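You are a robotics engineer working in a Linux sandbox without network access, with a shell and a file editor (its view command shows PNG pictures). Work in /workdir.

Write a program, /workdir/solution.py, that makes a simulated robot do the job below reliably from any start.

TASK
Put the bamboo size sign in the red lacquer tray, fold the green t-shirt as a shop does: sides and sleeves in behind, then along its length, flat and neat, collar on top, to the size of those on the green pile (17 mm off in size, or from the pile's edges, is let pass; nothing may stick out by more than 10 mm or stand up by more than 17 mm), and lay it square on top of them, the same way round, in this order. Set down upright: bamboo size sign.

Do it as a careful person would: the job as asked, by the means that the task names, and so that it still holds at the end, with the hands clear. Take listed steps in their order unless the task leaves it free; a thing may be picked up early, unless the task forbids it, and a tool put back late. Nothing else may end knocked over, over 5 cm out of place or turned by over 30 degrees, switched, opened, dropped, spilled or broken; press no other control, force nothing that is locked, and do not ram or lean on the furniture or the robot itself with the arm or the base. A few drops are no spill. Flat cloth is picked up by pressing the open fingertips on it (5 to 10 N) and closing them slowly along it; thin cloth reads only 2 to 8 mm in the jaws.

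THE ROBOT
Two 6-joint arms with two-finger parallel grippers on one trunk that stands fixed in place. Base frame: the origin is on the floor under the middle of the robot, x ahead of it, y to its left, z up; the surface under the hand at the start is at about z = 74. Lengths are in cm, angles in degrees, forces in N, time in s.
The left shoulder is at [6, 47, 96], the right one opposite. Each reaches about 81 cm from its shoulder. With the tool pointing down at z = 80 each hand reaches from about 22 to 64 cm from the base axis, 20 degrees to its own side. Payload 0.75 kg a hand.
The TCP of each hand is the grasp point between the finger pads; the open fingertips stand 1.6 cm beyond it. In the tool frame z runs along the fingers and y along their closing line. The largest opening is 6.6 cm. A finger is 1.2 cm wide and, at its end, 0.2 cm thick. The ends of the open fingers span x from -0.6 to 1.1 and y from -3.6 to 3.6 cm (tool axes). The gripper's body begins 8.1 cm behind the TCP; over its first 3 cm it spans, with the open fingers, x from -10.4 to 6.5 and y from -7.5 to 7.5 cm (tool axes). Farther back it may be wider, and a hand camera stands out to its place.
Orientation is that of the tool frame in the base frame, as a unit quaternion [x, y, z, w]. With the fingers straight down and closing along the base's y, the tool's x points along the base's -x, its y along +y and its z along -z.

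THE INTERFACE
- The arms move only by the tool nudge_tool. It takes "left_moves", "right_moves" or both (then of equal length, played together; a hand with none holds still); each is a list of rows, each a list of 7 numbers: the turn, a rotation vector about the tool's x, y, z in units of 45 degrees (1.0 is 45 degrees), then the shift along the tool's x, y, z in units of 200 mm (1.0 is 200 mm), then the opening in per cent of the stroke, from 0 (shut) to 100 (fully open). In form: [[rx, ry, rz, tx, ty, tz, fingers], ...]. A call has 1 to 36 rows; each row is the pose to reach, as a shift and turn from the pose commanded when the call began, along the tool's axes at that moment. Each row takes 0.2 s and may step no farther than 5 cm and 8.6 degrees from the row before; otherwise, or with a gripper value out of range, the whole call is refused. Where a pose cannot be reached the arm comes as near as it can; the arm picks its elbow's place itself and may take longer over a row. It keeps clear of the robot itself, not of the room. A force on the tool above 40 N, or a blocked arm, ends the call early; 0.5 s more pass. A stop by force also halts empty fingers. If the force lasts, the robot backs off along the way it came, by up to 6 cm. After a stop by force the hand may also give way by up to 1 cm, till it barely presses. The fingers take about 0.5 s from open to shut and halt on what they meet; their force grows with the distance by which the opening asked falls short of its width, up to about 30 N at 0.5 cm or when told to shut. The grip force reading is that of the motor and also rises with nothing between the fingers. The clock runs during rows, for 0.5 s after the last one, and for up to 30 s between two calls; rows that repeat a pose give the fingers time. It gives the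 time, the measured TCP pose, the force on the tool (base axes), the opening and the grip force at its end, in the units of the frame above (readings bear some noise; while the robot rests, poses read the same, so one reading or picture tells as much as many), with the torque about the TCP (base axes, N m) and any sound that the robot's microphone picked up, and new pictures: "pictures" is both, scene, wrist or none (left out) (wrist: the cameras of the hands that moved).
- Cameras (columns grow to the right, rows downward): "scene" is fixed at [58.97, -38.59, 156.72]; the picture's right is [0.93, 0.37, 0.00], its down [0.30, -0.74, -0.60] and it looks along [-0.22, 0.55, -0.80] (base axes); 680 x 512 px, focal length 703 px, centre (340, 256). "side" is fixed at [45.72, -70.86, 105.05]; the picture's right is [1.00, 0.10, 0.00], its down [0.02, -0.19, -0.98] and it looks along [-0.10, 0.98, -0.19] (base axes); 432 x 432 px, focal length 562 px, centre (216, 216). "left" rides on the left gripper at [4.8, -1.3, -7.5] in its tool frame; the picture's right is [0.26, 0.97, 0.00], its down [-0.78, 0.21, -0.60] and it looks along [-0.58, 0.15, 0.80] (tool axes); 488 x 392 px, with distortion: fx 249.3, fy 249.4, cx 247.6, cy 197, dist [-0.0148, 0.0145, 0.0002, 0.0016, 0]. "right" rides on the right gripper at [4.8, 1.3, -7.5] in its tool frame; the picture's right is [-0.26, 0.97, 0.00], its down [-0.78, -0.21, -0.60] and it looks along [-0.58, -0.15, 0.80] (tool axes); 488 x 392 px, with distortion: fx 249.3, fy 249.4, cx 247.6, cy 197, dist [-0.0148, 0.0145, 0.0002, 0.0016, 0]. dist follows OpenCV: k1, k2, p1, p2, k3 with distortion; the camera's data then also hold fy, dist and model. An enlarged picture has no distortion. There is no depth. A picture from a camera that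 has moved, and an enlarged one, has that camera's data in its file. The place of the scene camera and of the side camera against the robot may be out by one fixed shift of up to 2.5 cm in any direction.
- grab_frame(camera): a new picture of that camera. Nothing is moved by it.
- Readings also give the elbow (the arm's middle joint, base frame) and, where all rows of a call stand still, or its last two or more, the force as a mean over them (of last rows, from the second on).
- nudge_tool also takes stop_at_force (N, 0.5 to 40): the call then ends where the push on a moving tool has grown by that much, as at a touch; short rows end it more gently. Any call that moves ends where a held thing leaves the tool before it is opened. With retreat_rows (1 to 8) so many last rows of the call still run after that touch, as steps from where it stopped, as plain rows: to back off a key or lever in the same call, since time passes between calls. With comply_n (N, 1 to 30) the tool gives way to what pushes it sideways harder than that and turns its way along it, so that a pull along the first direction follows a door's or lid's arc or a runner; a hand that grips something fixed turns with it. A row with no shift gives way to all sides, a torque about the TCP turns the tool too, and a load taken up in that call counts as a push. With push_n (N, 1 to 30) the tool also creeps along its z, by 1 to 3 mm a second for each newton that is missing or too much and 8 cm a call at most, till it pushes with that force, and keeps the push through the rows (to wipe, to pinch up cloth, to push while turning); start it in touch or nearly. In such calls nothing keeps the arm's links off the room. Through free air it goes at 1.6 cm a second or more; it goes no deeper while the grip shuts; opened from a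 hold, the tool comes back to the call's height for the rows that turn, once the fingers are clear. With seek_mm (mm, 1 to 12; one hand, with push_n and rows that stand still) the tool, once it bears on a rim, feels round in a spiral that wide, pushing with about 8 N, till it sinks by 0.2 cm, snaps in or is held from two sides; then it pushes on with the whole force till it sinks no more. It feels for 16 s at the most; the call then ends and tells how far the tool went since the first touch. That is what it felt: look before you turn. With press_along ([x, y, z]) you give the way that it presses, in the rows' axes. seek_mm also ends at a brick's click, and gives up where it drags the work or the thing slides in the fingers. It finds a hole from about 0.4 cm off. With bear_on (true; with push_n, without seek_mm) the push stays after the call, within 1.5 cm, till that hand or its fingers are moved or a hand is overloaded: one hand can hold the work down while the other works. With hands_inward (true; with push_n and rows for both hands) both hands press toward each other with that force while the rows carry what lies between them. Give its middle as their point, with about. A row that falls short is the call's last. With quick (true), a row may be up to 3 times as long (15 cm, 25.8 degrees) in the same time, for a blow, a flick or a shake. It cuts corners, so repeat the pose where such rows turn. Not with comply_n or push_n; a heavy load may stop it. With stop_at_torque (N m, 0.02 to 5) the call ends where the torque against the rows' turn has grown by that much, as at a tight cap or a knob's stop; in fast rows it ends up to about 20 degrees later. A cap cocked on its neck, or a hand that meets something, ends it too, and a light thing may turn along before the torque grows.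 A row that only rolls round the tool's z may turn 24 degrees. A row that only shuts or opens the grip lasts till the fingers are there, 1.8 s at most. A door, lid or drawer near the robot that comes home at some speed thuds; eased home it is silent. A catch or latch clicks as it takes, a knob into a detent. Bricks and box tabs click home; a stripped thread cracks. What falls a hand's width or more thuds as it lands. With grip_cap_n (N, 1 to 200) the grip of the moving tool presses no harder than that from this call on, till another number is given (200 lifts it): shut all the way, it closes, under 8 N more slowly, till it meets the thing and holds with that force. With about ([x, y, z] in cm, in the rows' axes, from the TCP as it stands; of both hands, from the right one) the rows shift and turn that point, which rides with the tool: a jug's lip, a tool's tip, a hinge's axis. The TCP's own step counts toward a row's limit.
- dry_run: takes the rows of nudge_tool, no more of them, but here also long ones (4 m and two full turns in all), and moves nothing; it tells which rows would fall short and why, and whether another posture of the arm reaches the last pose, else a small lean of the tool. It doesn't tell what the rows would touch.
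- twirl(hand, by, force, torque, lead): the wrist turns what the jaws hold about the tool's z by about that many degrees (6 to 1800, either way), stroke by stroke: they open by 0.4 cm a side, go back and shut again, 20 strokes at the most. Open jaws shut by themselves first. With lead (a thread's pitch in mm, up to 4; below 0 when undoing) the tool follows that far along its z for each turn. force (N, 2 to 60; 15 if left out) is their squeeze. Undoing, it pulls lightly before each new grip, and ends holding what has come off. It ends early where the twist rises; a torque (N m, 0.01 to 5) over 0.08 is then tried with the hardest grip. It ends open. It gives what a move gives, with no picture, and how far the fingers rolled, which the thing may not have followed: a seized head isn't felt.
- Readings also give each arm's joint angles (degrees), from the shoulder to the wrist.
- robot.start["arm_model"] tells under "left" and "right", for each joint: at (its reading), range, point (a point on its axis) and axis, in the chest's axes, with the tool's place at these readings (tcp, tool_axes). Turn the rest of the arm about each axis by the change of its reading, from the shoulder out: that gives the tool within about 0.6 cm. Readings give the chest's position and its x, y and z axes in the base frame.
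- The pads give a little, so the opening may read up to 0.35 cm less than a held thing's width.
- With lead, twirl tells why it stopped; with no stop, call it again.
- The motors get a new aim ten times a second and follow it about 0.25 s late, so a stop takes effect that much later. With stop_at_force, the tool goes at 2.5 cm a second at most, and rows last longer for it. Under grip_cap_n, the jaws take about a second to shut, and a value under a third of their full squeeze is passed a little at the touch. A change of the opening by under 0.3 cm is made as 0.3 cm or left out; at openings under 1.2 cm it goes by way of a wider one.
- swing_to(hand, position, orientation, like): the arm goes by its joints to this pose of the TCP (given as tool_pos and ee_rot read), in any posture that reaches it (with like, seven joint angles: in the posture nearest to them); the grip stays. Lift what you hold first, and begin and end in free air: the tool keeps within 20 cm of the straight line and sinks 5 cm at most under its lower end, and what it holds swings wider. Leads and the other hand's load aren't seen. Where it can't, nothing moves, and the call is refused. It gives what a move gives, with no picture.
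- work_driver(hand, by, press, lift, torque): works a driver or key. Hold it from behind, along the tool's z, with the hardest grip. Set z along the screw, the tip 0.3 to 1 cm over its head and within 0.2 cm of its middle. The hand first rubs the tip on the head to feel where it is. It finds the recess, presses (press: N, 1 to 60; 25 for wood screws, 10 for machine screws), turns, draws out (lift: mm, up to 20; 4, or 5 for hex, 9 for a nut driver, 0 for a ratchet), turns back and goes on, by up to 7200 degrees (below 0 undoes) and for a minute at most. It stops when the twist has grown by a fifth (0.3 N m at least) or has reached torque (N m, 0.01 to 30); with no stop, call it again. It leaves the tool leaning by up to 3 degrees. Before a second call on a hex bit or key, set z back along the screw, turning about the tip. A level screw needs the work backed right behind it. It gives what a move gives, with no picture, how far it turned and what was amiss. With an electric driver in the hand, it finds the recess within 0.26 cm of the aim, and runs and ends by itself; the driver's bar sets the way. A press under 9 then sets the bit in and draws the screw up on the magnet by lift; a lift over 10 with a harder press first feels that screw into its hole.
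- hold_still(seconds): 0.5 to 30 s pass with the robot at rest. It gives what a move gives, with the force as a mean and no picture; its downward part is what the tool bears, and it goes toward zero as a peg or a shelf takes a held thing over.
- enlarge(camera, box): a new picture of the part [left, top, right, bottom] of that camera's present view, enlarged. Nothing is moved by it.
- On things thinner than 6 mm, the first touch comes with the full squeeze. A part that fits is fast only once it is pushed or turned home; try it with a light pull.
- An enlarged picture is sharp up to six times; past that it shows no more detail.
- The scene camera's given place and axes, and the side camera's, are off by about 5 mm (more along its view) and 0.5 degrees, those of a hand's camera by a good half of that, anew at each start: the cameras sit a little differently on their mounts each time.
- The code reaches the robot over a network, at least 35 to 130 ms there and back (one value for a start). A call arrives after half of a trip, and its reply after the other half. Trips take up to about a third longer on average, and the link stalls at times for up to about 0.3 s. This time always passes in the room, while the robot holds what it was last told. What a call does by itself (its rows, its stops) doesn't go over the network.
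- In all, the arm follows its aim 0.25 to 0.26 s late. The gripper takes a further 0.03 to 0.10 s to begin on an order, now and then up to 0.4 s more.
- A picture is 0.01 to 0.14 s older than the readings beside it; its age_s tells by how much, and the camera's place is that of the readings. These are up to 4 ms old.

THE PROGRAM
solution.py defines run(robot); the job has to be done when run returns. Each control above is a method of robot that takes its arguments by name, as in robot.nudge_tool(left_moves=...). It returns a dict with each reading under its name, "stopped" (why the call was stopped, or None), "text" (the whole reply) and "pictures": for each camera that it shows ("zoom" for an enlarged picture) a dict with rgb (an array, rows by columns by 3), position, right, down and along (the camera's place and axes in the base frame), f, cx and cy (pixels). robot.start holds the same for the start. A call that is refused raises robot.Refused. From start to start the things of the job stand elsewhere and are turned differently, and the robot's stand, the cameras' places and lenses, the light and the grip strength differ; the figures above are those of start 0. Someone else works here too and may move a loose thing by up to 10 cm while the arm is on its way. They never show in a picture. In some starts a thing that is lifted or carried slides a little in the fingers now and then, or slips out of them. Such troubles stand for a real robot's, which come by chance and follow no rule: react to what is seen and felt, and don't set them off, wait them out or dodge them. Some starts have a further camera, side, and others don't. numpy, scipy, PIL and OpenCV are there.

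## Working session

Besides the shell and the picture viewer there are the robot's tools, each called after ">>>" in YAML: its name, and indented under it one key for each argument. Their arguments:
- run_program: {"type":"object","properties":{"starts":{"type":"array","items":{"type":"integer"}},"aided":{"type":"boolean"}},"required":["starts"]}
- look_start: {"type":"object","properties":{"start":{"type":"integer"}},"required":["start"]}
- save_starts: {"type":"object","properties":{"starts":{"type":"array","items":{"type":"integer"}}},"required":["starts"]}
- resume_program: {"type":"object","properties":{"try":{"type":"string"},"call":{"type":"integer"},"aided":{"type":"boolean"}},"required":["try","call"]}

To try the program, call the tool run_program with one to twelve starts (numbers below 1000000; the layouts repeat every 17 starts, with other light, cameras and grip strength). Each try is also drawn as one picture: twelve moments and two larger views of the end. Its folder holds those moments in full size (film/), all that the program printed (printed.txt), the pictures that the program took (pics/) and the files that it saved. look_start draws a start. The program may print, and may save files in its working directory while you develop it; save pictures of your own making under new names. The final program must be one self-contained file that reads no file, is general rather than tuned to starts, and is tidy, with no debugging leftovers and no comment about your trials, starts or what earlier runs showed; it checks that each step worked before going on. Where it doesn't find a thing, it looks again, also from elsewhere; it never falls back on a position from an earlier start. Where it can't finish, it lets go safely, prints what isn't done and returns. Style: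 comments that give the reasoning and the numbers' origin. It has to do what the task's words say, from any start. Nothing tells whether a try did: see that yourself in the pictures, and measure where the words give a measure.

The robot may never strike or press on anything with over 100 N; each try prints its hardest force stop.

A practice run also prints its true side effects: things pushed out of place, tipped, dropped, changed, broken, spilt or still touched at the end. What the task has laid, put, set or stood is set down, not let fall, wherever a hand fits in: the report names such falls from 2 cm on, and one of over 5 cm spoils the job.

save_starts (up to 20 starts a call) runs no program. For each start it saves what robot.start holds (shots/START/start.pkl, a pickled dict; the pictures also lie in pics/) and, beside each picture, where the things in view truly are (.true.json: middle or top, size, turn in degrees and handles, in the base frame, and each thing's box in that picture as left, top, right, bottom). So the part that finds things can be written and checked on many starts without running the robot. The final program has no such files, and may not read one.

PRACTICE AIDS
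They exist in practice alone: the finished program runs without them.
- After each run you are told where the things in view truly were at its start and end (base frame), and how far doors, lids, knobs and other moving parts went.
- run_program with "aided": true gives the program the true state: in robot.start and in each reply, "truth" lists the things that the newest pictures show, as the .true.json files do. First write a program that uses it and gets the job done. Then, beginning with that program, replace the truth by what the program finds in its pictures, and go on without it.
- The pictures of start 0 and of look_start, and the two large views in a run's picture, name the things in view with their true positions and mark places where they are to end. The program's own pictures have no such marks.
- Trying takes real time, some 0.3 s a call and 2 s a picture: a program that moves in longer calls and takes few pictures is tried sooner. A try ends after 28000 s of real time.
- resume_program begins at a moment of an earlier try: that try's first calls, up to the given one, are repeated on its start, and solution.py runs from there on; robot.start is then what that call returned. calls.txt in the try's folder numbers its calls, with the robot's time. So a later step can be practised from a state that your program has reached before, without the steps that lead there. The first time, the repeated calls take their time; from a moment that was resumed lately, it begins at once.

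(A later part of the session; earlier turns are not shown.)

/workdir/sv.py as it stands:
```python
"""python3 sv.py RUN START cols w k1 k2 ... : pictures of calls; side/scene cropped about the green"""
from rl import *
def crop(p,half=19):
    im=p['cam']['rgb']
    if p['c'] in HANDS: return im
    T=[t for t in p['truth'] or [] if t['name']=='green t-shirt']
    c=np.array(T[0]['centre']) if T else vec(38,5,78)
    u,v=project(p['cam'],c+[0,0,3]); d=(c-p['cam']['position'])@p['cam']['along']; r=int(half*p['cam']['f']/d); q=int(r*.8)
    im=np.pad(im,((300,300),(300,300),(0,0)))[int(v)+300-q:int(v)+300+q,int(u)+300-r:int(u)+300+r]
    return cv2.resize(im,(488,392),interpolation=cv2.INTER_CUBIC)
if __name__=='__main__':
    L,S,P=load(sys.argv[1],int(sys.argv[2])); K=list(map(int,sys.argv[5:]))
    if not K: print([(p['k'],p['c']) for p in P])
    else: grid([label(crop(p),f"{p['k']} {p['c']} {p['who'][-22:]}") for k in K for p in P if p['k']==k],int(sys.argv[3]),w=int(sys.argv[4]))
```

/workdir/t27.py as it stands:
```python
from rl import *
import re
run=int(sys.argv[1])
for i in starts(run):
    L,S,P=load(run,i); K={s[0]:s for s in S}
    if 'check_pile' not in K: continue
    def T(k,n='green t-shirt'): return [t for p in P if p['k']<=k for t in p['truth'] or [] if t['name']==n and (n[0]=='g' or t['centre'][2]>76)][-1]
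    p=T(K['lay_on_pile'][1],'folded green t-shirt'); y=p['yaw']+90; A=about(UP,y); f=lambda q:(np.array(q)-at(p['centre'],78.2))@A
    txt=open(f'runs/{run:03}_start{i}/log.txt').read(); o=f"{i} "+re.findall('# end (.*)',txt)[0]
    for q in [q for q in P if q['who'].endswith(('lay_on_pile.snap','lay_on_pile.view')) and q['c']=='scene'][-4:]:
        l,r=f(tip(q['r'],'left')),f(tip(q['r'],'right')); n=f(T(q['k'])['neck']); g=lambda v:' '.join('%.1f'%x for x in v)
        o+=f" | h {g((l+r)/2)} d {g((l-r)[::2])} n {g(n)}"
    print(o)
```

View /workdir/v/a.jpg

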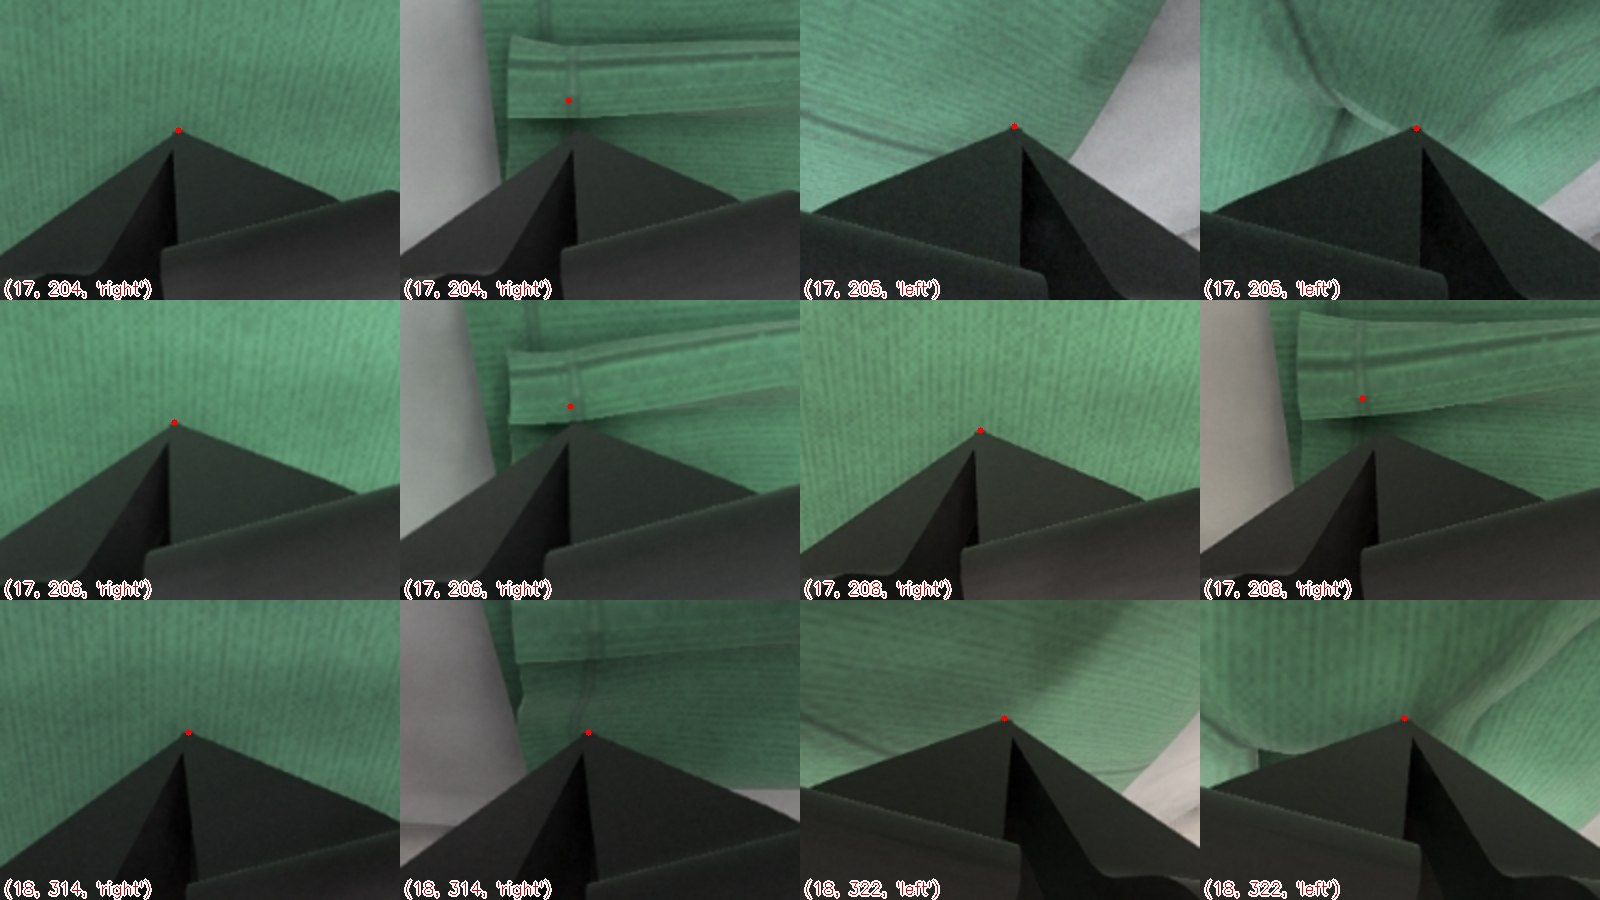

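```bash
cd /workdir && cat who.py ends.py; python3 who.py 18 4 400 'lay_on_pile.view:scene:0:18' 306 309 311 312 313 314 315 316 317 318 319 322; python3 fin.py 18; python3 t27.py 18
```

```text
"""python3 who.py RUN cols w 'who:cam:index,...' starts : pictures chosen by caller name"""
from sv import *
run=int(sys.argv[1]); ims=[]
for i in list(map(int,sys.argv[5:])) or starts(run):
    L,S,P=load(run,i)
    for spec in sys.argv[4].split(','):
        w,c,n,*h=spec.split(':'); Q=[p for p in P if w in p['who'] and p['c']==c]
        try: p=Q[int(n)]; ims.append(label(crop(p,*map(float,h)),f"{i} #{p['k']}"))
        except IndexError: ims.append(np.zeros((392,488,3),np.uint8))
grid(ims,int(sys.argv[2]),w=int(sys.argv[3]))
"""python3 ends.py RUN cols 'who:cam:index,...' [starts] : views rectified in the true pile frame, with its outline"""
from rl import *
run=int(sys.argv[1]); ims=[]; s=float(os.environ.get('S',15)); Z=float(os.environ.get('Z',79.5))
for i in list(map(int,sys.argv[4:])) or starts(run):
    L,S,P=load(run,i); st=S[1][2]
    for spec in sys.argv[3].split(','):
        w,c,n=spec.split(':'); Q=[p for p in P if w in p['who'] and p['c']==c]
        if not Q: continue
        p=Q[int(n)]; pl=[t for q in P if q['k']<=p['k']+3 for t in q['truth'] or [] if t['name']=='folded green t-shirt' and t['centre'][2]>76][-1]
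        v=mkview(p,st,'look' in w or c=='scene'); o,ax=v.camera(); cam={**v.picture,'position':o,'right':ax[:,0],'down':ax[:,1],'along':ax[:,2]}
        A,B=np.meshgrid(np.arange(15,-15,-1/s),np.arange(13,-13,-1/s),indexing='ij'); y=pl['yaw']+90
        uv=(project(cam,at(pl['centre'],Z)+A[...,None]*heading(y)+B[...,None]*heading(y+90))-.5).astype(np.float32)
        im=cv2.remap(cam['rgb'],uv[...,0],uv[...,1],cv2.INTER_CUBIC); g=np.median(im[100:-100,100:-100,1]); im=np.clip((im-.45*g)*170/(.55*g),0,255).astype(np.uint8)
        cv2.rectangle(im,(int((13-9.45)*s),int((15-11.45)*s)),(int((13+9.45)*s),int((15+11.45)*s)),(255,0,0),1)
        ims.append(label(im,f'{i} {c}'))
grid(ims,int(sys.argv[2]))
306 FL[ 8.3 10.8] FR[ 9.4 -7.2] NL[-10.5   8.9] NR[-10.5  -7.9] neck[ 9.6 -0.5] ctr[-1.5  1. ] yaw 4 top 3.2 grip  hem 0.33/0.33
309 FL[7.7 8.9] FR[ 8.4 -7.1] NL[-11.8   7.5] NR[-10.5 -10.3] neck[8.9 0.1] ctr[-2.1 -0.3] yaw 7 top 3.3 grip  hem 0.26/0.29
311 FL[ 6.7 11.8] FR[ 7.1 -9.5] NL[-11.5   8. ] NR[-9.4 -9.7] neck[9.4 2.5] ctr[-1.9  0.6] yaw 7 top 3.4 grip  hem 0.3/0.65
312 FL[ 8.2 10.8] FR[ 9.1 -7. ] NL[-11.7   9.2] NR[-11.   -8.4] neck[9.3 1.8] ctr[-1.9  1.1] yaw 4 top 3.1 grip  hem 0.28/0.41
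313 FL[10.2  7.8] FR[ 8.9 -7.8] NL[-10.7   8.6] NR[-9.5 -8.9] neck[9.2 1.7] ctr[-1.2  0.3] yaw 0 top 3.5 grip  hem 0.42/0.42
314 FL[10.5  9. ] FR[11.4 -7.6] NL[-8.9  8.2] NR[-9.  -8.3] neck[11.  -1.5] ctr[0.1 0.3] yaw 2 top 3.2 grip  hem 0.32/0.29
315 FL[9.6 9.7] FR[10.5 -4.6] NL[-10.8   9.7] NR[-11.2  -7.6] neck[9.1 0.7] ctr[-1.9  1.4] yaw 4 top 3.6 grip  hem 0.4/0.3
316 FL[9.6 9.6] FR[ 9.1 -7. ] NL[-10.8   8.3] NR[-10.4  -8.1] neck[9.7 1.7] ctr[-1.1  0.6] yaw 3 top 3.5 grip  hem 0.3/0.32
317 FL[ 7.7 10.1] FR[ 8.9 -7.5] NL[-11.2   8.3] NR[-9.9 -8.7] neck[9.3 0.3] ctr[-1.4  0.3] yaw 5 top 3.0 grip  hem 0.32/0.32
318 FL[ 9.3 11.1] FR[ 9.1 -6.1] NL[-10.8   9.5] NR[-10.9  -8. ] neck[9.1 1.8] ctr[-1.4  1.7] yaw 5 top 3.6 grip  hem 0.35/0.35
319 FL[ 8.7 10.6] FR[ 8.8 -7.2] NL[-11.1   9.5] NR[-11.1  -7.4] neck[9.6 0.7] ctr[-1.7  1.7] yaw 2 top 3.3 grip  hem 0.3/0.42
322 FL[8. 9.] FR[ 8.  -8.2] NL[-11.1   8.5] NR[-11.7  -9.7] neck[ 8.7 -0.1] ctr[-2.4 -0.4] yaw 3 top 3.0 grip  hem 0.35/0.34
306 0.69 3.49 0.42 0.14 | h 1.3 0.7 11.4 d 0.2 -1.6 n 13.5 -0.4 -0.7 | h -2.9 0.4 4.0 d -0.1 0.4 n 12.7 -0.6 0.2 | h -7.0 0.4 2.0 d 0.0 -0.0 n 9.7 -0.3 1.2 | h -9.6 0.3 8.1 d -0.5 1.7 n 9.6 -0.6 1.0
309 0.5 4.17 0.16 0.04 | h 0.9 1.1 11.5 d 0.8 -1.6 n 14.0 -0.2 -0.1 | h -3.0 1.0 4.2 d 0.7 -0.0 n 13.4 0.3 1.2 | h -7.7 0.7 2.1 d 0.0 -0.0 n 9.2 1.0 1.8 | h -10.7 0.6 8.0 d 0.3 2.1 n 8.8 0.2 1.7
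311 0.7 3.07 0.28 0.85 | h 1.3 0.1 11.6 d -0.9 -0.6 n 12.7 2.3 -1.0 | h -3.1 -0.1 3.8 d -0.7 0.8 n 12.3 2.3 -0.1 | h -6.7 0.1 2.0 d -0.9 -0.2 n 9.6 2.7 1.0 | h -9.6 0.2 8.4 d -1.0 1.2 n 9.5 2.4 0.9
312 0.32 4.17 0.05 0.33 | h 1.4 0.6 10.7 d -0.0 -0.2 n 14.1 2.1 -2.6 | h -2.7 0.3 4.1 d 0.1 0.2 n 14.0 1.7 -1.4 | h -7.6 0.5 2.3 d -0.3 -0.5 n 9.9 2.5 0.3 | h -10.4 0.4 8.3 d -0.6 1.4 n 9.2 1.5 0.2
313 0.59 2.85 -0.05 0.28 | h 1.7 0.2 11.6 d -0.8 -1.7 n 12.1 0.8 0.8 | h -2.2 -0.1 4.0 d -1.0 0.5 n 11.6 1.2 1.5 | h -5.5 -0.2 2.0 d -0.6 0.6 n 9.4 1.8 1.5 | h -8.6 -0.2 8.4 d -1.1 1.3 n 9.1 1.7 1.7
314 0.16 3.44 0.21 -0.02 | h 1.9 0.5 11.5 d 0.2 -1.4 n 13.5 -2.0 -2.2 | h -2.4 0.4 4.2 d 0.2 -0.2 n 13.2 -1.9 -1.1 | h -6.2 0.5 2.0 d -0.3 -0.0 n 11.1 -1.1 0.1 | h -8.8 0.2 7.8 d -0.6 2.5 n 10.9 -1.6 0.1
315 0.79 3.83 -0.14 -0.12 | h 1.6 0.2 11.0 d 0.5 -0.3 n 13.8 1.2 -0.8 | h -2.5 0.1 4.2 d 0.6 0.2 n 12.6 0.9 0.0 | h -6.9 0.0 2.1 d 0.2 -0.3 n 9.5 1.1 1.2 | h -10.1 -0.1 8.0 d 0.2 1.6 n 9.2 0.7 1.1
316 0.29 3.03 -0.26 0.31 | h 1.3 0.5 11.1 d 0.4 -0.6 n 12.2 0.2 0.0 | h -2.5 0.3 4.3 d -0.5 -0.2 n 11.4 0.3 0.7 | h -6.4 -0.1 1.9 d -0.6 -0.1 n 9.7 1.5 1.4 | h -9.0 -0.6 7.7 d -1.5 1.7 n 9.7 1.6 1.0
317 0.9 2.81 0.35 1.21 | h 0.7 0.7 11.2 d 0.0 -1.3 n 12.1 -0.5 1.0 | h -3.1 0.6 4.3 d -0.4 -0.2 n 11.5 -0.1 1.5 | h -6.5 0.7 2.1 d -0.3 -0.0 n 9.4 0.5 1.7 | h -9.5 0.6 8.1 d -0.5 2.0 n 9.3 0.2 1.4
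318 0.5 3.74 0.48 0.11 | h 1.3 0.3 11.5 d 0.3 -0.1 n 12.8 2.7 -1.2 | h -2.8 0.1 4.0 d 0.0 0.8 n 12.7 2.8 -0.4 | h -7.1 0.4 2.3 d -0.1 -0.5 n 9.5 2.0 0.8 | h -10.0 0.4 8.3 d -0.2 1.2 n 9.0 1.2 0.7
319 0.66 3.13 0.32 0.13 | h 0.8 1.0 11.0 d 0.5 -0.9 n 12.4 0.6 -1.2 | h -3.4 0.7 3.9 d 0.4 0.3 n 12.1 0.5 -0.4 | h -7.0 0.8 2.1 d -0.0 -0.1 n 9.9 0.7 0.4 | h -9.8 0.8 8.2 d 0.1 1.5 n 9.6 0.6 0.4
322 0.91 3.17 -0.37 0.34 | h 1.1 0.6 11.2 d 0.1 -0.9 n 12.8 -0.4 0.0 | h -2.8 0.4 4.2 d -0.2 0.0 n 12.0 0.1 1.0 | h -6.8 0.1 2.0 d -0.3 0.5 n 8.9 0.3 1.8 | h -9.7 0.0 8.1 d 0.1 2.4 n 8.7 -0.0 1.8
```

View /workdir/v/a.jpg

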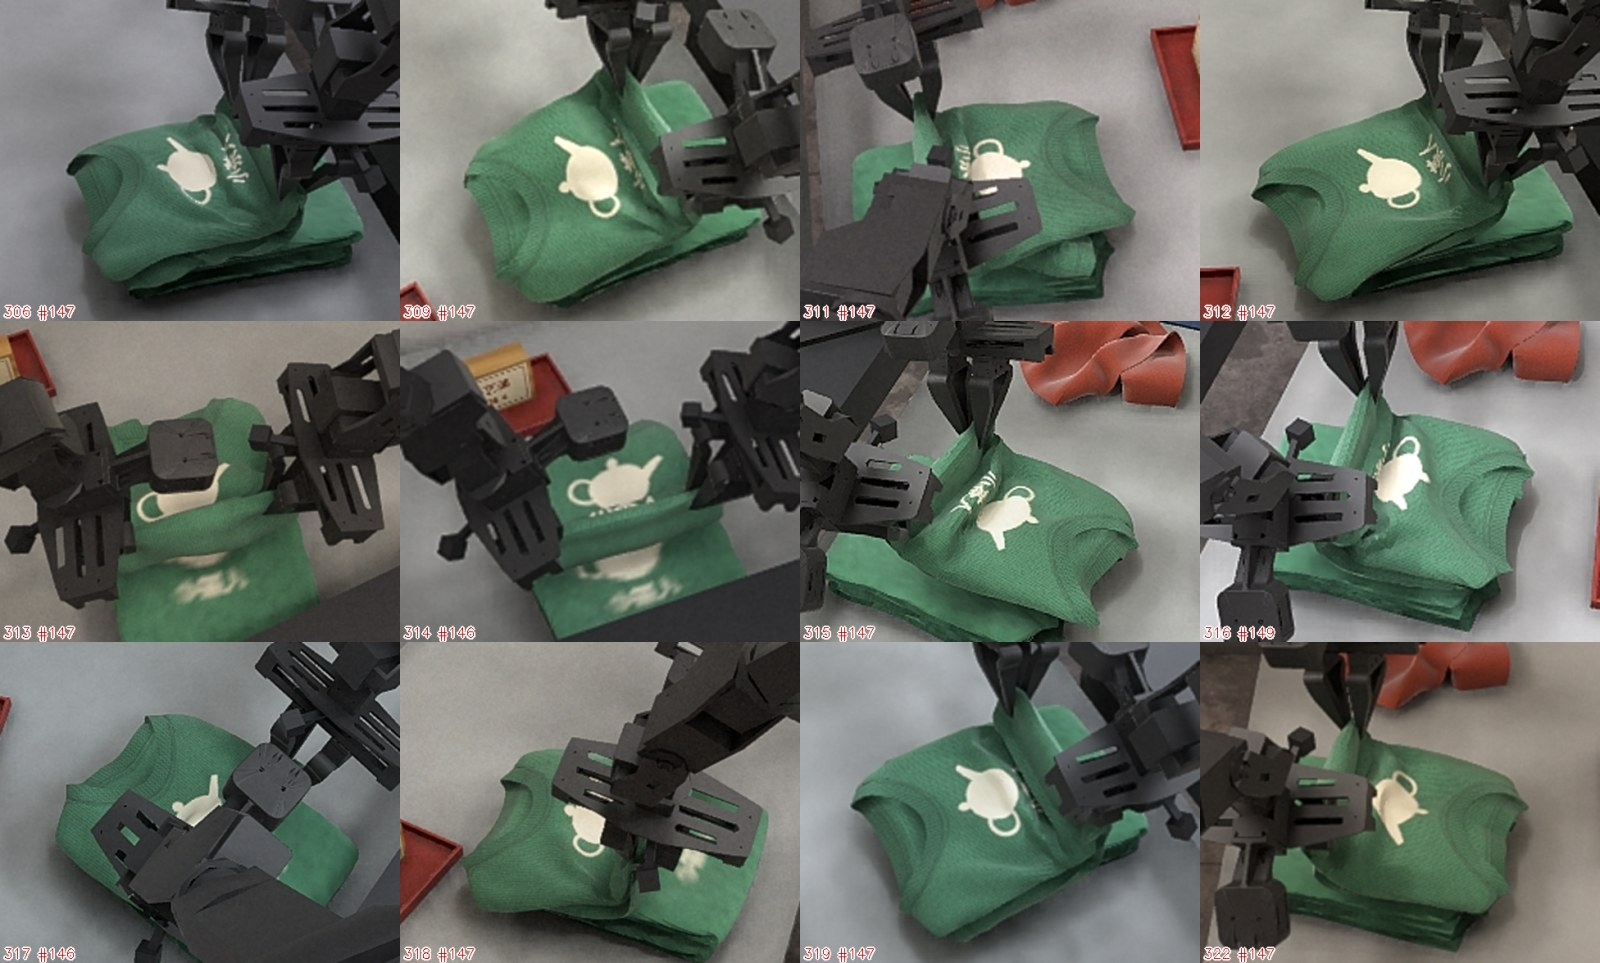

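```bash
cd /workdir && ls old; diff old/p3_job_017.py p3_job.py | head -120; cat t32.py; python3 t32.py | tail -30
```

```text
e1.py
e2.py
e3.py
e4.py
p1_vis_017.py
p2_arm_016.py
p3_job_011.py
p3_job_012.py
p3_job_013.py
p3_job_014.py
p3_job_015.py
p3_job_016.py
p3_job_017.py
p3_job_018.py
t1.py
t2.py
t4.py
25c25
< P = dict(hem_more=1.2, sleeve_more=-0.7, sleeve_z=2.4, hem_z=1.7, land=3.1, dip=4.9, end=0.6, nudge=None, look_lean=6)
---
> P = dict(hem_more=1.2, sleeve_more=-0.7, sleeve_z=2.4, hem_z=1.7, land=4.3, gain=0.8, back=12)
138c138
<         expect(view.strays(shapes) < 0.7 or self.tries > 0, "the t-shirt has been moved", Missed)
---
>         expect(view.strays(shapes) < 0.85 or self.tries > 0, "the t-shirt has been moved", Missed)
145d144
<         arms.move({hand: [(None,)] for hand in hands})  # gives the jaws time
233c232
<         arms.move({"left": [(None, None, 0)]})
---
>         arms.move({"left": [(None, None, 0)]}, hold=2)
284a284
>         grips = {hand: arms.within_reach(hand, *grip) for hand, grip in grips.items()}
299,300c299,300
<         if not self.arms.move(ways, rows=rows, push_n=force):
<             self.arms.move({hand: [(None, None, 0)] for hand in ways})
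---
>         self.arms.move(ways, rows=rows, push_n=force)
>         self.arms.move({hand: [(None, None, 0)] for hand in ways})  # gives the jaws time
303c303,304
<         """Pinch up a ridge of flat cloth. It reads 0.2 to 0.4 cm in the jaws; empty ones read 0."""
---
>         """Pinch up a ridge of the flat shirt. Its front and back together read 0.27 to 0.42 cm
>         in the jaws, the front alone 0.2."""
306,311c307,313
<         for opening in (None, 4.0, 4.4):
<             if opening:
<                 arms.shift(dict.fromkeys(empty, 3.5 * UP), opening)
<             self.press({hand: grips[hand][0] + offsets[hand] for hand in empty}, 7)
<             self.shut({hand: [(arms.aim[hand][0] - 0.1 * UP, None, 0)] for hand in empty}, 7, rows=5)
<             empty = [hand for hand in HANDS if arms.width(hand) <= 0.12]
---
>         for opening, force in ((3.6, 7), (4.0, 8), (4.4, 9), (4.4, 10)):
>             if force > 7:
>                 arms.move({hand: [(None, None, opening)] for hand in empty})
>                 arms.shift(dict.fromkeys(empty, 3.5 * UP))
>             self.press({hand: grips[hand][0] + offsets[hand] for hand in empty}, force)
>             self.shut({hand: [(arms.aim[hand][0] - 0.1 * UP, None, 0)] for hand in empty}, force, rows=5)
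>             empty = [hand for hand in HANDS if arms.width(hand) <= 0.25]
314c316
<         self.check_grip(HANDS, 0.12, 1.5)
---
>         self.check_grip(HANDS, 0.25 if self.tries < 2 else 0.12, 1.5)
330c332
<             return within_reach(hand, tip, lean(np.degrees(angle), out + 180) @ turn)
---
>             return arms.within_reach(hand, tip, lean(np.degrees(angle), out + 180) @ turn)
351c353
<         self.hover({hand: within_reach(hand, touches[hand] + thickness * UP, down(yaws[hand] - whole)) for hand in HANDS},
---
>         self.hover({hand: (touches[hand] + thickness * UP, down(yaws[hand] - whole)) for hand in HANDS},
385a388
>         self.arms.wall = middle + 25.7  # unlike the sign, cloth doesn't mind a hand that leans more
410c413
<         self.pinch({hand: within_reach(hand, points[hand] + LAYER * UP, turns[hand]) for hand in HANDS}, self.cloth(0.25, 0.25))
---
>         self.pinch({hand: (points[hand] + LAYER * UP, turns[hand]) for hand in HANDS}, self.cloth(0.25, 0.25))
512,514c515,516
<         self.carry(along((slack - 1.5, 5, 2), (33, 12.5, 11)))
<         self.carry(along((35.6, 16, 15)), exact=True)
<         snap('scene')
---
>         self.carry(along((slack - 1.5, 5, 2), (32, 12.5, 11)))
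>         self.carry(along((34.6, 16, 15)), exact=True)
516c518
<         self.carry(along((28, 19, 12), (21, 20.5, 12), (14.5, 16, P['look_lean'])), hold=2)
---
>         self.carry(along((28, 19, 12), (21, 20.5, 12), (14.5, 16, 6)), hold=2)
527c529
<         strip.pose = at(collar.point(-21.4), collar.yaw)
---
>         strip.pose = at(collar.point(-21.9), collar.yaw)
598,600c600,601
<         # The jaws take in 2.9 cm of the packet; the rest hangs. Places on the pile count from its far edge.
<         hang, end = FOLDED_LENGTH - 2.9, 3.45 + P['end'] - FOLDED_LENGTH
<         at_pile = dict.fromkeys(HANDS, 0)
---
>         # The jaws take in 4.4 cm of the packet; the rest hangs. Places on the pile count from its far edge.
>         hang, at_pile = FOLDED_LENGTH - 4.4, dict.fromkeys(HANDS, 0)
606c607
<         at_pile = self.hover({hand: within_reach(hand, *way[0]) for hand, way in over_pile((end, 2, 0)).items()}, STROKE, outline)
---
>         at_pile = self.hover({hand: way[0] for hand, way in over_pile((-hang, 2, 0)).items()}, STROKE, outline)
609c610
<         # Both halves together read 0.7 to 0.9 cm; the upper one alone would let the packet fall open.
---
>         # Both halves together read 0.7 to 1 cm; the upper one alone would let the packet fall open.
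611c612
<         lift = ((-0.5, 4, -20), (-2, 13, -5), (-2, 20, 0), (2, PILE_TOP - TABLE + hang + 2.5, 0))
---
>         lift = ((-0.5, 4, -20), (-2, 13, -5), (-2, 20, 0), (2, PILE_TOP - TABLE + hang + 4, 0))
613,622c614,624
<         # The packet dips behind the pile, whose edge then combs the hem half flat under it.
<         self.carry(over_pile((3.5, hang + 2.5, 0), (3, hang - 1, 0)), speed=10)
<         self.carry(over_pile((2.7, hang - P['dip'], 0)), speed=10, exact=True, hold=1)
<         snap('side', 'scene')
<         self.carry(over_pile((-4.5, hang - P['dip'], 0)), speed=8, exact=True)
<         snap('side', 'scene')
<         self.carry(over_pile((end / 2 - 2, hang / 2 + 3, 0)), speed=8, exact=True)
<         snap('side', 'scene')
<         self.carry(over_pile((end + 2.5, 4.7, -6)), speed=8, exact=True)
<         self.carry(over_pile((end, 2.2, -8)), speed=8, exact=True)
---
>         # The packet dips behind the pile, whose edge combs the hem half flat under it. The hands then
>         # circle that edge at 15 cm, so that the collar end still juts out where it is well seen.
>         self.carry(over_pile((3.5, hang + 4, 0), (3, hang, 0)), speed=10)
>         self.carry(over_pile((2.7, 15.1, 0)), speed=10, exact=True)
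>         ways = over_pile((-1, 15.3, 0), (-5.5, 14.4, 0), (-10.3, 11, 3), (-13.2, 7, 7))
>         # While its upper arm has to rise, friction holds the right hand this much lower.
>         ways["right"] = [(tip + rise * UP, turn) for (tip, turn), rise in zip(ways["right"], (1.5, 1.7, 1, 0))]
>         self.carry({h: w[:2] for h, w in ways.items()}, speed=8, exact=True); snap('side', 'scene'); _l = {h: arms.aim[h][0] - ways[h][1][0] for h in HANDS}
>         self.carry({h: [(t + _l[h], r) for t, r in w[2:3]] for h, w in ways.items()}, speed=8); snap('side', 'scene')
>         self.carry({h: [(t + _l[h], r) for t, r in w[3:]] for h, w in ways.items()}, speed=8)
>         self.carry(over_pile((-14.3, 3.8, P['back'])), speed=8, exact=True, hold=1)
623a626,636
>         end = folded_shirt(PILE_TOP + 2).part(lambda along, across: along > 7.5)
>         end.pose = at(pile.point(3.7), pile.yaw)
from rl import *
import re,json
M=pickle.load(open('apex.pkl','rb')); R=[]
for run in map(int,sys.argv[1:]):
  for i in starts(run):
    L,S,P=load(run,i); K={s[0]:s for s in S}
    if 'check_pile' not in K: continue
    def T(k,n='green t-shirt'): return [t for p in P if p['k']<=k for t in p['truth'] or [] if t['name']==n and (n[0]=='g' or t['centre'][2]>76)][-1]
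    k=K['lay_on_pile'][1]; p=T(k,'folded green t-shirt'); t=T(k)
    txt=open(f'runs/{run:03}_start{i}/log.txt').read(); txt=txt[txt.index('== lay_on_pile'):]
    E=np.array([json.loads(x) for x in re.findall(r'hand error \w+ (\[.*?\])',txt)][:4]); pk=folded_shirt(76); pk.pose=vec(*json.loads(re.findall(r'# packet (\[.*?\])',txt)[0]))
    ks=[j for j,l in enumerate(L) if l[0]=='lay_on_pile.clamp.shut']; sh=L[ks[-1]][2]; pr=L[ks[0]-1][2]
    d=lambda r:[pk.local(tip(r,h))[0] for h in HANDS]
    q=[q for q in P if q['who'].endswith('lay_on_pile.snap') and q['c']=='left'][-2]; l,r=tip(q['r'],'left'),tip(q['r'],'right'); H=folded_shirt(76); H.pose=at((l+r)/2,bearing(l-r)-90)
    t1=T(q['k']); t4=T(ks[-1]+2); mv=pk.local(np.array(t4['neck']))-pk.local(np.array(t['neck']))
    # turn of the packet against the line of the hands, by the neck
    g=(tip(sh,'left')+tip(sh,'right'))/2; n0=-(pk.local(np.array(t['neck']))[1]-pk.local(g)[1]); n1=H.local(np.array(t1['neck']))[1]
    pile=folded_shirt(76); pile.pose=at(p['centre'],p['yaw']+90); n2=pile.local(np.array(t1['neck']))[1]-pile.local(H.pose)[1]
    R.append([*d(pr),*d(sh),*mv,n1-n0,n2-n0,wrap(H.yaw-pile.yaw),H.local(np.array(t1['neck']))[0]-pk.local(np.array(t['neck']))[0]]); print(i,'press %.1f %.1f shut %.1f %.1f neck moved %.1f %.1f | aside in hands %4.1f on pile %4.1f (yaw %2.0f) along %.1f'%tuple(R[-1]))
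R=np.array(R); print(R.mean(0).round(2),R.std(0).round(2))
def fit(y,*X): A=np.column_stack([np.ones(len(y)),*X]); c=np.linalg.lstsq(A,y,rcond=None)[0]; print(c.round(2),(y-A@c).std().round(2))
fit(R[:,7],R[:,0]-R[:,1],R[:,8]); fit(R[:,7],R[:,2]-R[:,3],R[:,8]); fit(R[:,9],R[:,:2].mean(1)); fit(R[:,9],R[:,2:4].mean(1))
nan nan/workdir/t32.py:20: RuntimeWarning: Mean of empty slice.
  R=np.array(R); print(R.mean(0).round(2),R.std(0).round(2))
numpy/_core/_methods.py:144: RuntimeWarning: invalid value encountered in scalar divide
  ret = ret.dtype.type(ret / rcount)
numpy/_core/_methods.py:222: RuntimeWarning: Degrees of freedom <= 0 for slice
  ret = _var(a, axis=axis, dtype=dtype, out=out, ddof=ddof,
numpy/_core/_methods.py:180: RuntimeWarning: invalid value encountered in divide
  arrmean = um.true_divide(arrmean, div, out=arrmean,
numpy/_core/_methods.py:214: RuntimeWarning: invalid value encountered in scalar divide
  ret = ret.dtype.type(ret / rcount)
Traceback (most recent call last):
  File "/workdir/t32.py", line 22, in <module>
    fit(R[:,7],R[:,0]-R[:,1],R[:,8]); fit(R[:,7],R[:,2]-R[:,3],R[:,8]); fit(R[:,9],R[:,:2].mean(1)); fit(R[:,9],R[:,2:4].mean(1))
        ~^^^^^
IndexError: too many indices for array: array is 1-dimensional, but 2 were indexed
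```

```bash
cd /workdir && python3 who.py 18 4 400 'lay_on_pile.snap:left:0,lay_on_pile.snap:right:0' 306 311 312 314 315 318
```

```text
(no output)
```

View /workdir/v/a.jpg

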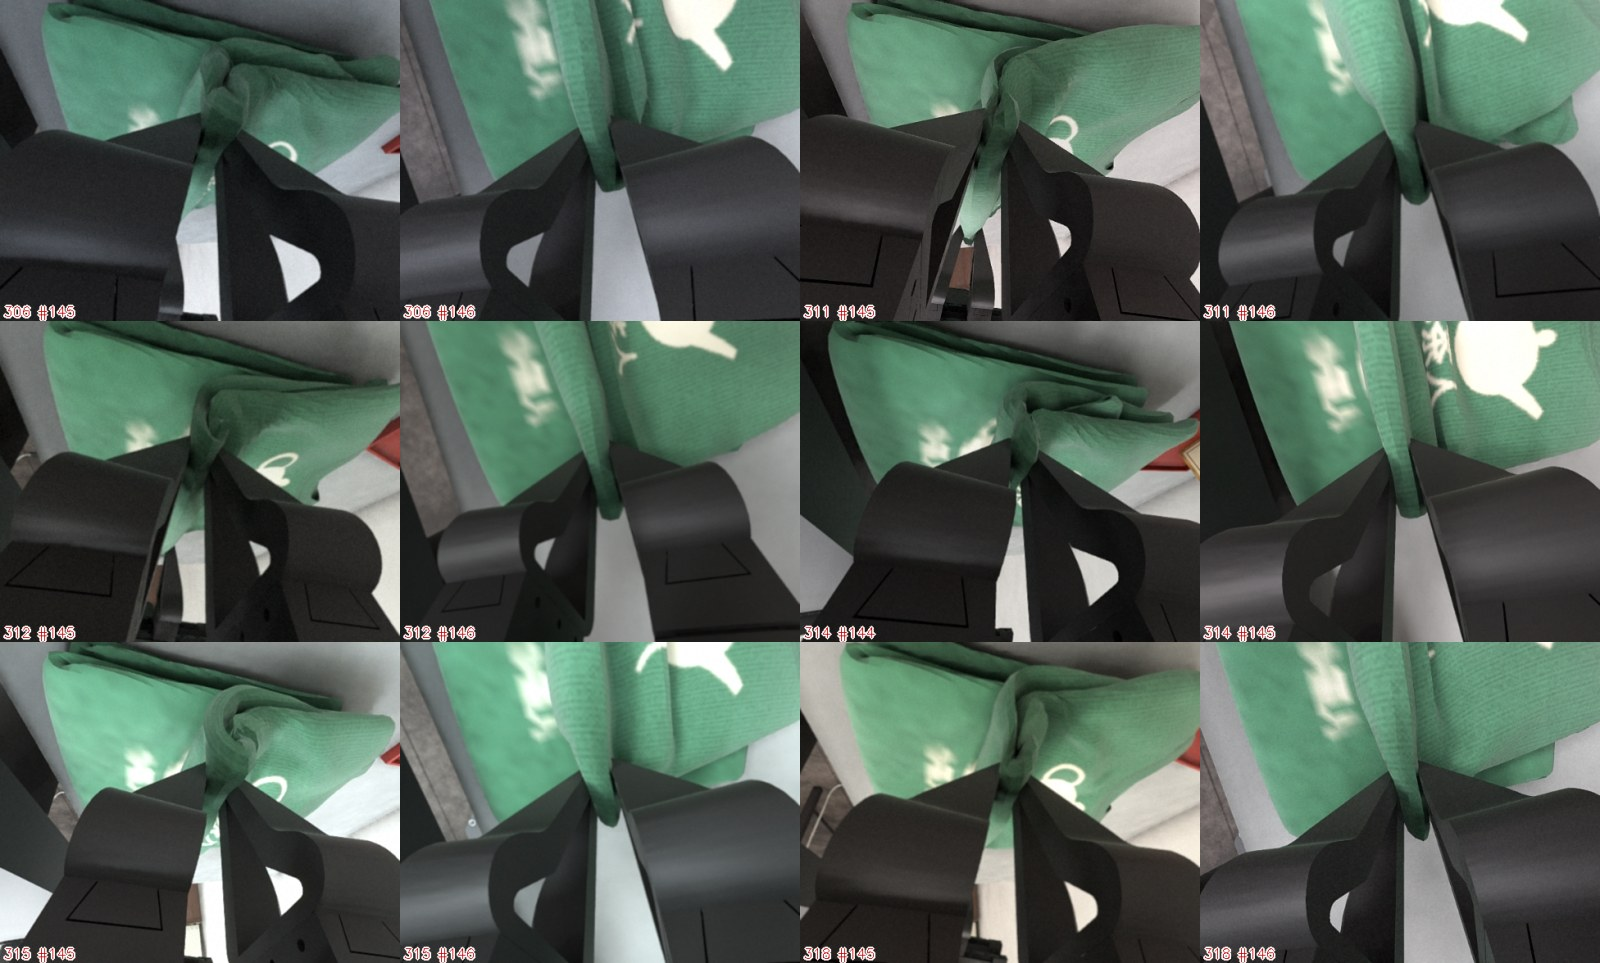

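```bash
cd /workdir && grep -n -B2 -A14 "nudge'" old/p3_job_017.py | head -50; grep -h "'nudge': [^N]" runs/017*/log.txt; python3 t32.py 17 18 | tail -30; cat t28.py; python3 t28.py 18
```

```text
{'hem_more': 1.2, 'sleeve_more': -0.7, 'sleeve_z': 2.4, 'hem_z': 1.7, 'land': 3.1, 'dip': 4.9, 'end': 0.6, 'nudge': (2, 0, 0, 2), 'look_lean': 6}
{'hem_more': 1.2, 'sleeve_more': -0.7, 'sleeve_z': 2.4, 'hem_z': 1.7, 'land': 3.1, 'dip': 4.9, 'end': 0.6, 'nudge': (-2, 0, 0, 2), 'look_lean': 0}
{'hem_more': 1.2, 'sleeve_more': -0.7, 'sleeve_z': 2.4, 'hem_z': 1.7, 'land': 3.1, 'dip': 4.9, 'end': 0.6, 'nudge': (0, 2, 0, 2), 'look_lean': 6}
{'hem_more': 1.2, 'sleeve_more': -0.7, 'sleeve_z': 2.4, 'hem_z': 1.7, 'land': 3.1, 'dip': 4.9, 'end': 0.6, 'nudge': (0, 0, 12, 2), 'look_lean': 0}
{'hem_more': 1.2, 'sleeve_more': -0.7, 'sleeve_z': 2.4, 'hem_z': 1.7, 'land': 3.1, 'dip': 4.9, 'end': 0.6, 'nudge': (2, 0, 0, 4), 'look_lean': 12}
200 press 1.6 1.4 shut 4.8 4.4 neck moved 0.2 0.2 | aside in hands  0.8 on pile  0.7 (yaw -0) along -4.7
201 press 1.5 0.7 shut 4.5 4.0 neck moved 0.4 -0.3 | aside in hands  0.1 on pile  0.5 (yaw  2) along -3.9
202 press 1.1 0.8 shut 4.2 3.9 neck moved 0.2 -0.7 | aside in hands  0.1 on pile  0.1 (yaw  0) along -3.2
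203 press 1.6 1.4 shut 4.8 4.6 neck moved 0.3 -0.2 | aside in hands  0.4 on pile  1.2 (yaw  3) along -4.8
204 press 1.7 1.2 shut 4.8 4.3 neck moved 0.0 -0.3 | aside in hands  1.5 on pile  1.3 (yaw -1) along -4.1
205 press 1.7 1.2 shut 4.5 4.3 neck moved 0.1 -0.4 | aside in hands  1.0 on pile  1.6 (yaw  2) along -3.5
206 press 2.1 0.8 shut 5.3 4.0 neck moved 0.4 0.1 | aside in hands  0.5 on pile  0.8 (yaw  1) along -3.7
208 press 1.4 1.0 shut 4.4 3.9 neck moved 0.5 0.3 | aside in hands -0.3 on pile -1.2 (yaw -3) along -3.6
214 press 1.9 1.1 shut 4.8 4.0 neck moved -0.0 -0.3 | aside in hands  0.6 on pile  1.6 (yaw  4) along -4.1
216 press 1.3 0.5 shut 4.7 3.6 neck moved 0.4 -0.4 | aside in hands  2.7 on pile  3.4 (yaw  3) along -4.4
306 press 1.3 1.3 shut 4.3 4.7 neck moved 0.2 -0.5 | aside in hands -0.3 on pile -0.4 (yaw -0) along -3.6
309 press 1.2 1.4 shut 3.9 4.7 neck moved -0.2 -0.7 | aside in hands  0.6 on pile  0.6 (yaw -0) along -3.6
311 press 1.7 0.8 shut 4.9 4.1 neck moved 0.1 -0.1 | aside in hands  1.2 on pile  2.4 (yaw  4) along -3.7
312 press 1.8 1.4 shut 4.9 4.8 neck moved 0.3 -0.4 | aside in hands  1.5 on pile  2.0 (yaw  2) along -3.3
313 press 1.2 0.7 shut 3.9 3.4 neck moved -0.3 -0.5 | aside in hands  1.2 on pile  2.0 (yaw  3) along -4.2
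314 press 2.1 2.2 shut 5.4 5.4 neck moved 0.8 -0.4 | aside in hands -0.4 on pile  0.1 (yaw  2) along -4.2
315 press 1.5 1.0 shut 4.6 4.1 neck moved 0.2 -0.1 | aside in hands  1.5 on pile  1.3 (yaw -1) along -3.3
316 press 1.3 1.0 shut 4.3 4.0 neck moved 0.0 -0.2 | aside in hands  1.5 on pile  2.2 (yaw  3) along -3.8
317 press 1.4 1.6 shut 4.3 4.8 neck moved -0.1 -0.7 | aside in hands  0.2 on pile  0.6 (yaw  2) along -3.9
318 press 1.0 0.6 shut 4.2 3.5 neck moved 0.1 -0.1 | aside in hands  1.6 on pile  1.7 (yaw  0) along -3.4
319 press 1.6 0.8 shut 4.6 4.1 neck moved 0.1 -0.2 | aside in hands  0.7 on pile  0.7 (yaw  0) along -3.5
322 press 1.4 1.8 shut 4.5 4.9 neck moved -0.1 -0.3 | aside in hands -0.4 on pile -0.1 (yaw  1) along -4.6
[ 1.51  1.13  4.57  4.25  0.16 -0.28  0.73  1.05  1.15 -3.87] [0.29 0.41 0.37 0.48 0.24 0.27 0.78 1.02 1.68 0.45]
[0.32 0.79 0.37] 0.69
[0.4  0.69 0.37] 0.68
[-3.23 -0.48] 0.43
[-2.28 -0.36] 0.44
from rl import *
import re,json
run=int(sys.argv[1])
for i in starts(run):
    L,S,P=load(run,i); K={s[0]:s for s in S}
    if 'fetch_pile' not in K: continue
    def T(k): return [t for p in P if p['k']<=k for t in p['truth'] or [] if t['name']=='green t-shirt'][-1]
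    txt=open(f'runs/{run:03}_start{i}/log.txt').read(); m=re.findall(r'# collar ([\d.]+) (\[.*?\]) ([\d.]+) (\[.*?\]) (\[.*?\])',txt)[0]; c=json.loads(m[1]); e=(np.array(json.loads(m[3]))+json.loads(m[4]))/2
    q=[q for q in P if 'fold_in_half.view' in q['who']][0]; n=np.array(T(q['k']+2)['neck'])
    s=json.loads(re.findall(r'# strip (\[.*?\])',txt)[0]); t0=T(K['turn_strip'][1]); fr=folded_shirt(76); fr.pose=vec(*s); b=fr.local(np.array(t0['neck']))-(43.8,0)
    r=[l[2] for l in L if l[0].endswith('fold_in_half.let_go')][0]; h=(tip(r,'left')+tip(r,'right'))/2
    t=T(K['fetch_pile'][1]); hem=np.array(t['own_corners'][:2]); C=np.array(t['corners']); k=np.argsort(C[:,0])
    r=[l[2] for l in L if l[0].endswith('fold_in_half.clamp.shut')][-1]; g=(tip(r,'left')+tip(r,'right'))/2; h0=np.array(T(K['fold_in_half'][1])['own_corners'][:2])
    print(i,'template bias',b.round(1),'fit',np.round(c[:2],1),'neck',n[:2],'err',e[:2].round(1),'| grip-hem',(g[0]-h0[:,0]).round(1),'hand',h.round(1),'hem',hem[:,0],'neck',t['neck'][:2],'crease %.1f'%C[k[2:],0].mean())
306 template bias [-0.9  0.8] fit [27.3 -0.5] neck [27.7 -0.6] err [-0.  -0.1] | grip-hem [-1.3 -2. ] hand [31.6 -0.4 76.9] hem [26.9 25.8] neck [27.7, -0.6] crease 47.5
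309 template bias [-1.2  0.2] fit [26.3 -1.8] neck [27.2 -1.4] err [-0.1 -0. ] | grip-hem [-1.7 -1. ] hand [30.7 -1.7 76.9] hem [25.9 25.9] neck [27.2, -1.4] crease 47.0
311 template bias [-1.2  0. ] fit [26.  0.] neck [27.5  0.7] err [-0.3  0.3] | grip-hem [-1.8 -1.7] hand [30.7 -0.3 77. ] hem [26.7 26. ] neck [27.5, 0.7] crease 47.0
312 template bias [-1.1  0.4] fit [26.8 -2. ] neck [27.5 -1.4] err [-0.2  0.1] | grip-hem [-1.1 -1.7] hand [31.4 -2.1 76.8] hem [27.4 27. ] neck [27.5, -1.4] crease 47.7
313 template bias [-0.9 -0.4] fit [26.3 -2.4] neck [28.  -1.4] err [0.1 0.1] | grip-hem [-1.7 -1.1] hand [30.5 -2.1 76.9] hem [25.2 25.9] neck [28.0, -1.4] crease 46.9
314 template bias [-1.1  2.3] fit [26.1 -0.9] neck [26.8 -2.2] err [ 0.1 -0.2] | grip-hem [-1.8 -2.7] hand [30.4 -0.7 76.8] hem [27.1 26.2] neck [26.8, -2.2] crease 47.3
315 template bias [-0.8  1.1] fit [26.8  0.8] neck [27.7  0.8] err [-0.1 -0.2] | grip-hem [-2.4 -1.8] hand [31.2  0.9 77. ] hem [25.2 27.2] neck [27.7, 0.8] crease 46.9
316 template bias [-0.9  0. ] fit [26.5 -0.8] neck [28.  -0.2] err [-0.  -0.1] | grip-hem [-2.7 -1.3] hand [30.7 -0.4 76.8] hem [26.  27.2] neck [28.0, -0.2] crease 47.7
317 template bias [-1.6  0.4] fit [25.5 -0.4] neck [27.5 -0.1] err [-0. -0.] | grip-hem [-1.6 -2.2] hand [29.8 -0.4 76.8] hem [26.1 25.4] neck [27.5, -0.1] crease 46.8
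318 template bias [-1.2  0.4] fit [27.3 -0.9] neck [28.5 -0.7] err [-0.2 -0.3] | grip-hem [-2.5 -2. ] hand [32.  -0.3 77. ] hem [26.5 27. ] neck [28.5, -0.7] crease 48.1
319 template bias [-1.2  0.9] fit [26.8  0.5] neck [27.5 -0.5] err [-0.2 -0.3] | grip-hem [-1.5 -1.9] hand [31.2  0.9 76.9] hem [27.  26.9] neck [27.5, -0.5] crease 47.2
322 template bias [-0.7 -0. ] fit [25.2 -2.1] neck [26.8 -0.7] err [-0.1  0.2] | grip-hem [-2.3 -1.6] hand [29.4 -2.2 76.9] hem [25.2 25.7] neck [26.8, -0.7] crease 46.6
```

```bash
cd /workdir && grep -n "nudge" old/p3_job_017.py; grep -n -A22 "def experiment" old/p3_job_017.py; grep -l "'nudge': [^N]" runs/017*/log.txt; for s in $(grep -l "'nudge': [^N]" runs/017*/log.txt | sed 's/.*start//;s/.log.txt//'); do python3 fin.py 17 x | grep "^$s"; python3 fin.py 17 | grep "^$s"; done
```

```text
25:P = dict(hem_more=1.2, sleeve_more=-0.7, sleeve_z=2.4, hem_z=1.7, land=3.1, dip=4.9, end=0.6, nudge=None, look_lean=6)
runs/017_start200/log.txt
runs/017_start201/log.txt
runs/017_start202/log.txt
runs/017_start203/log.txt
runs/017_start204/log.txt
200 FL[6.1 9.8] FR[ 6.3 -8.2] NL[-13.2   8.8] NR[-13.4  -8.3] neck[ 7.1 -0.3] ctr[-4.2  0.6] yaw 2 top 3.5 grip 0.86/0.79 hem 0.33/0.57
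200 FL[ 5.9 10.1] FR[ 8.9 -5.3] NL[-13.3   8.5] NR[-12.4  -8.8] neck[7.4 0.3] ctr[-3.9  0.6] yaw 7 top 3.4 grip 0.86/0.79 hem 0.33/0.57
201 FL[7.  9.1] FR[ 7.3 -7.8] NL[-12.    8.9] NR[-11.9  -8.9] neck[7.8 0.1] ctr[-3.1  0.1] yaw 2 top 3.4 grip 1.01/1.04 hem 0.42/0.64
201 FL[7. 9.] FR[ 7.  -7.9] NL[-12.    9.1] NR[-11.9  -8.9] neck[7.6 0. ] ctr[-3.2  0.2] yaw 1 top 3.4 grip 1.01/1.04 hem 0.42/0.64
202 FL[7.5 9.8] FR[ 8.2 -8.9] NL[-11.1   8.5] NR[-11.3  -8.6] neck[9.1 0.1] ctr[-2.  -0.2] yaw 2 top 3.7 grip 0.8/0.85 hem 0.38/0.38
202 FL[ 7.5 10. ] FR[ 9.  -7.2] NL[-11.2   8.6] NR[-9.8 -8.8] neck[9.3 1. ] ctr[-1.6  0.5] yaw 5 top 4.2 grip 0.8/0.85 hem 0.38/0.38
203 FL[4.9 9.9] FR[ 7.  -7.7] NL[-13.2   9. ] NR[-12.7  -9.3] neck[7.2 1.3] ctr[-4.2 -0.2] yaw 4 top 2.9 grip 0.98/0.85 hem 0.37/0.35
203 FL[4.8 9.9] FR[ 6.9 -7.6] NL[-13.2   9.2] NR[-13.1  -9.1] neck[7.1 1.3] ctr[-4.3 -0.2] yaw 3 top 2.9 grip 0.98/0.85 hem 0.37/0.35
204 FL[7.6 9.7] FR[ 8.3 -7.9] NL[-11.8   8. ] NR[-11.5  -7.9] neck[9.  0.7] ctr[-2.3  0.4] yaw 3 top 3.3 grip 0.78/0.78 hem 0.27/0.31
204 FL[ 7.7 10.1] FR[ 9.4 -7. ] NL[-10.7   8.9] NR[-10.   -8.1] neck[9.5 1.3] ctr[-1.8  0.6] yaw 4 top 3.5 grip 0.78/0.78 hem 0.27/0.31
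```

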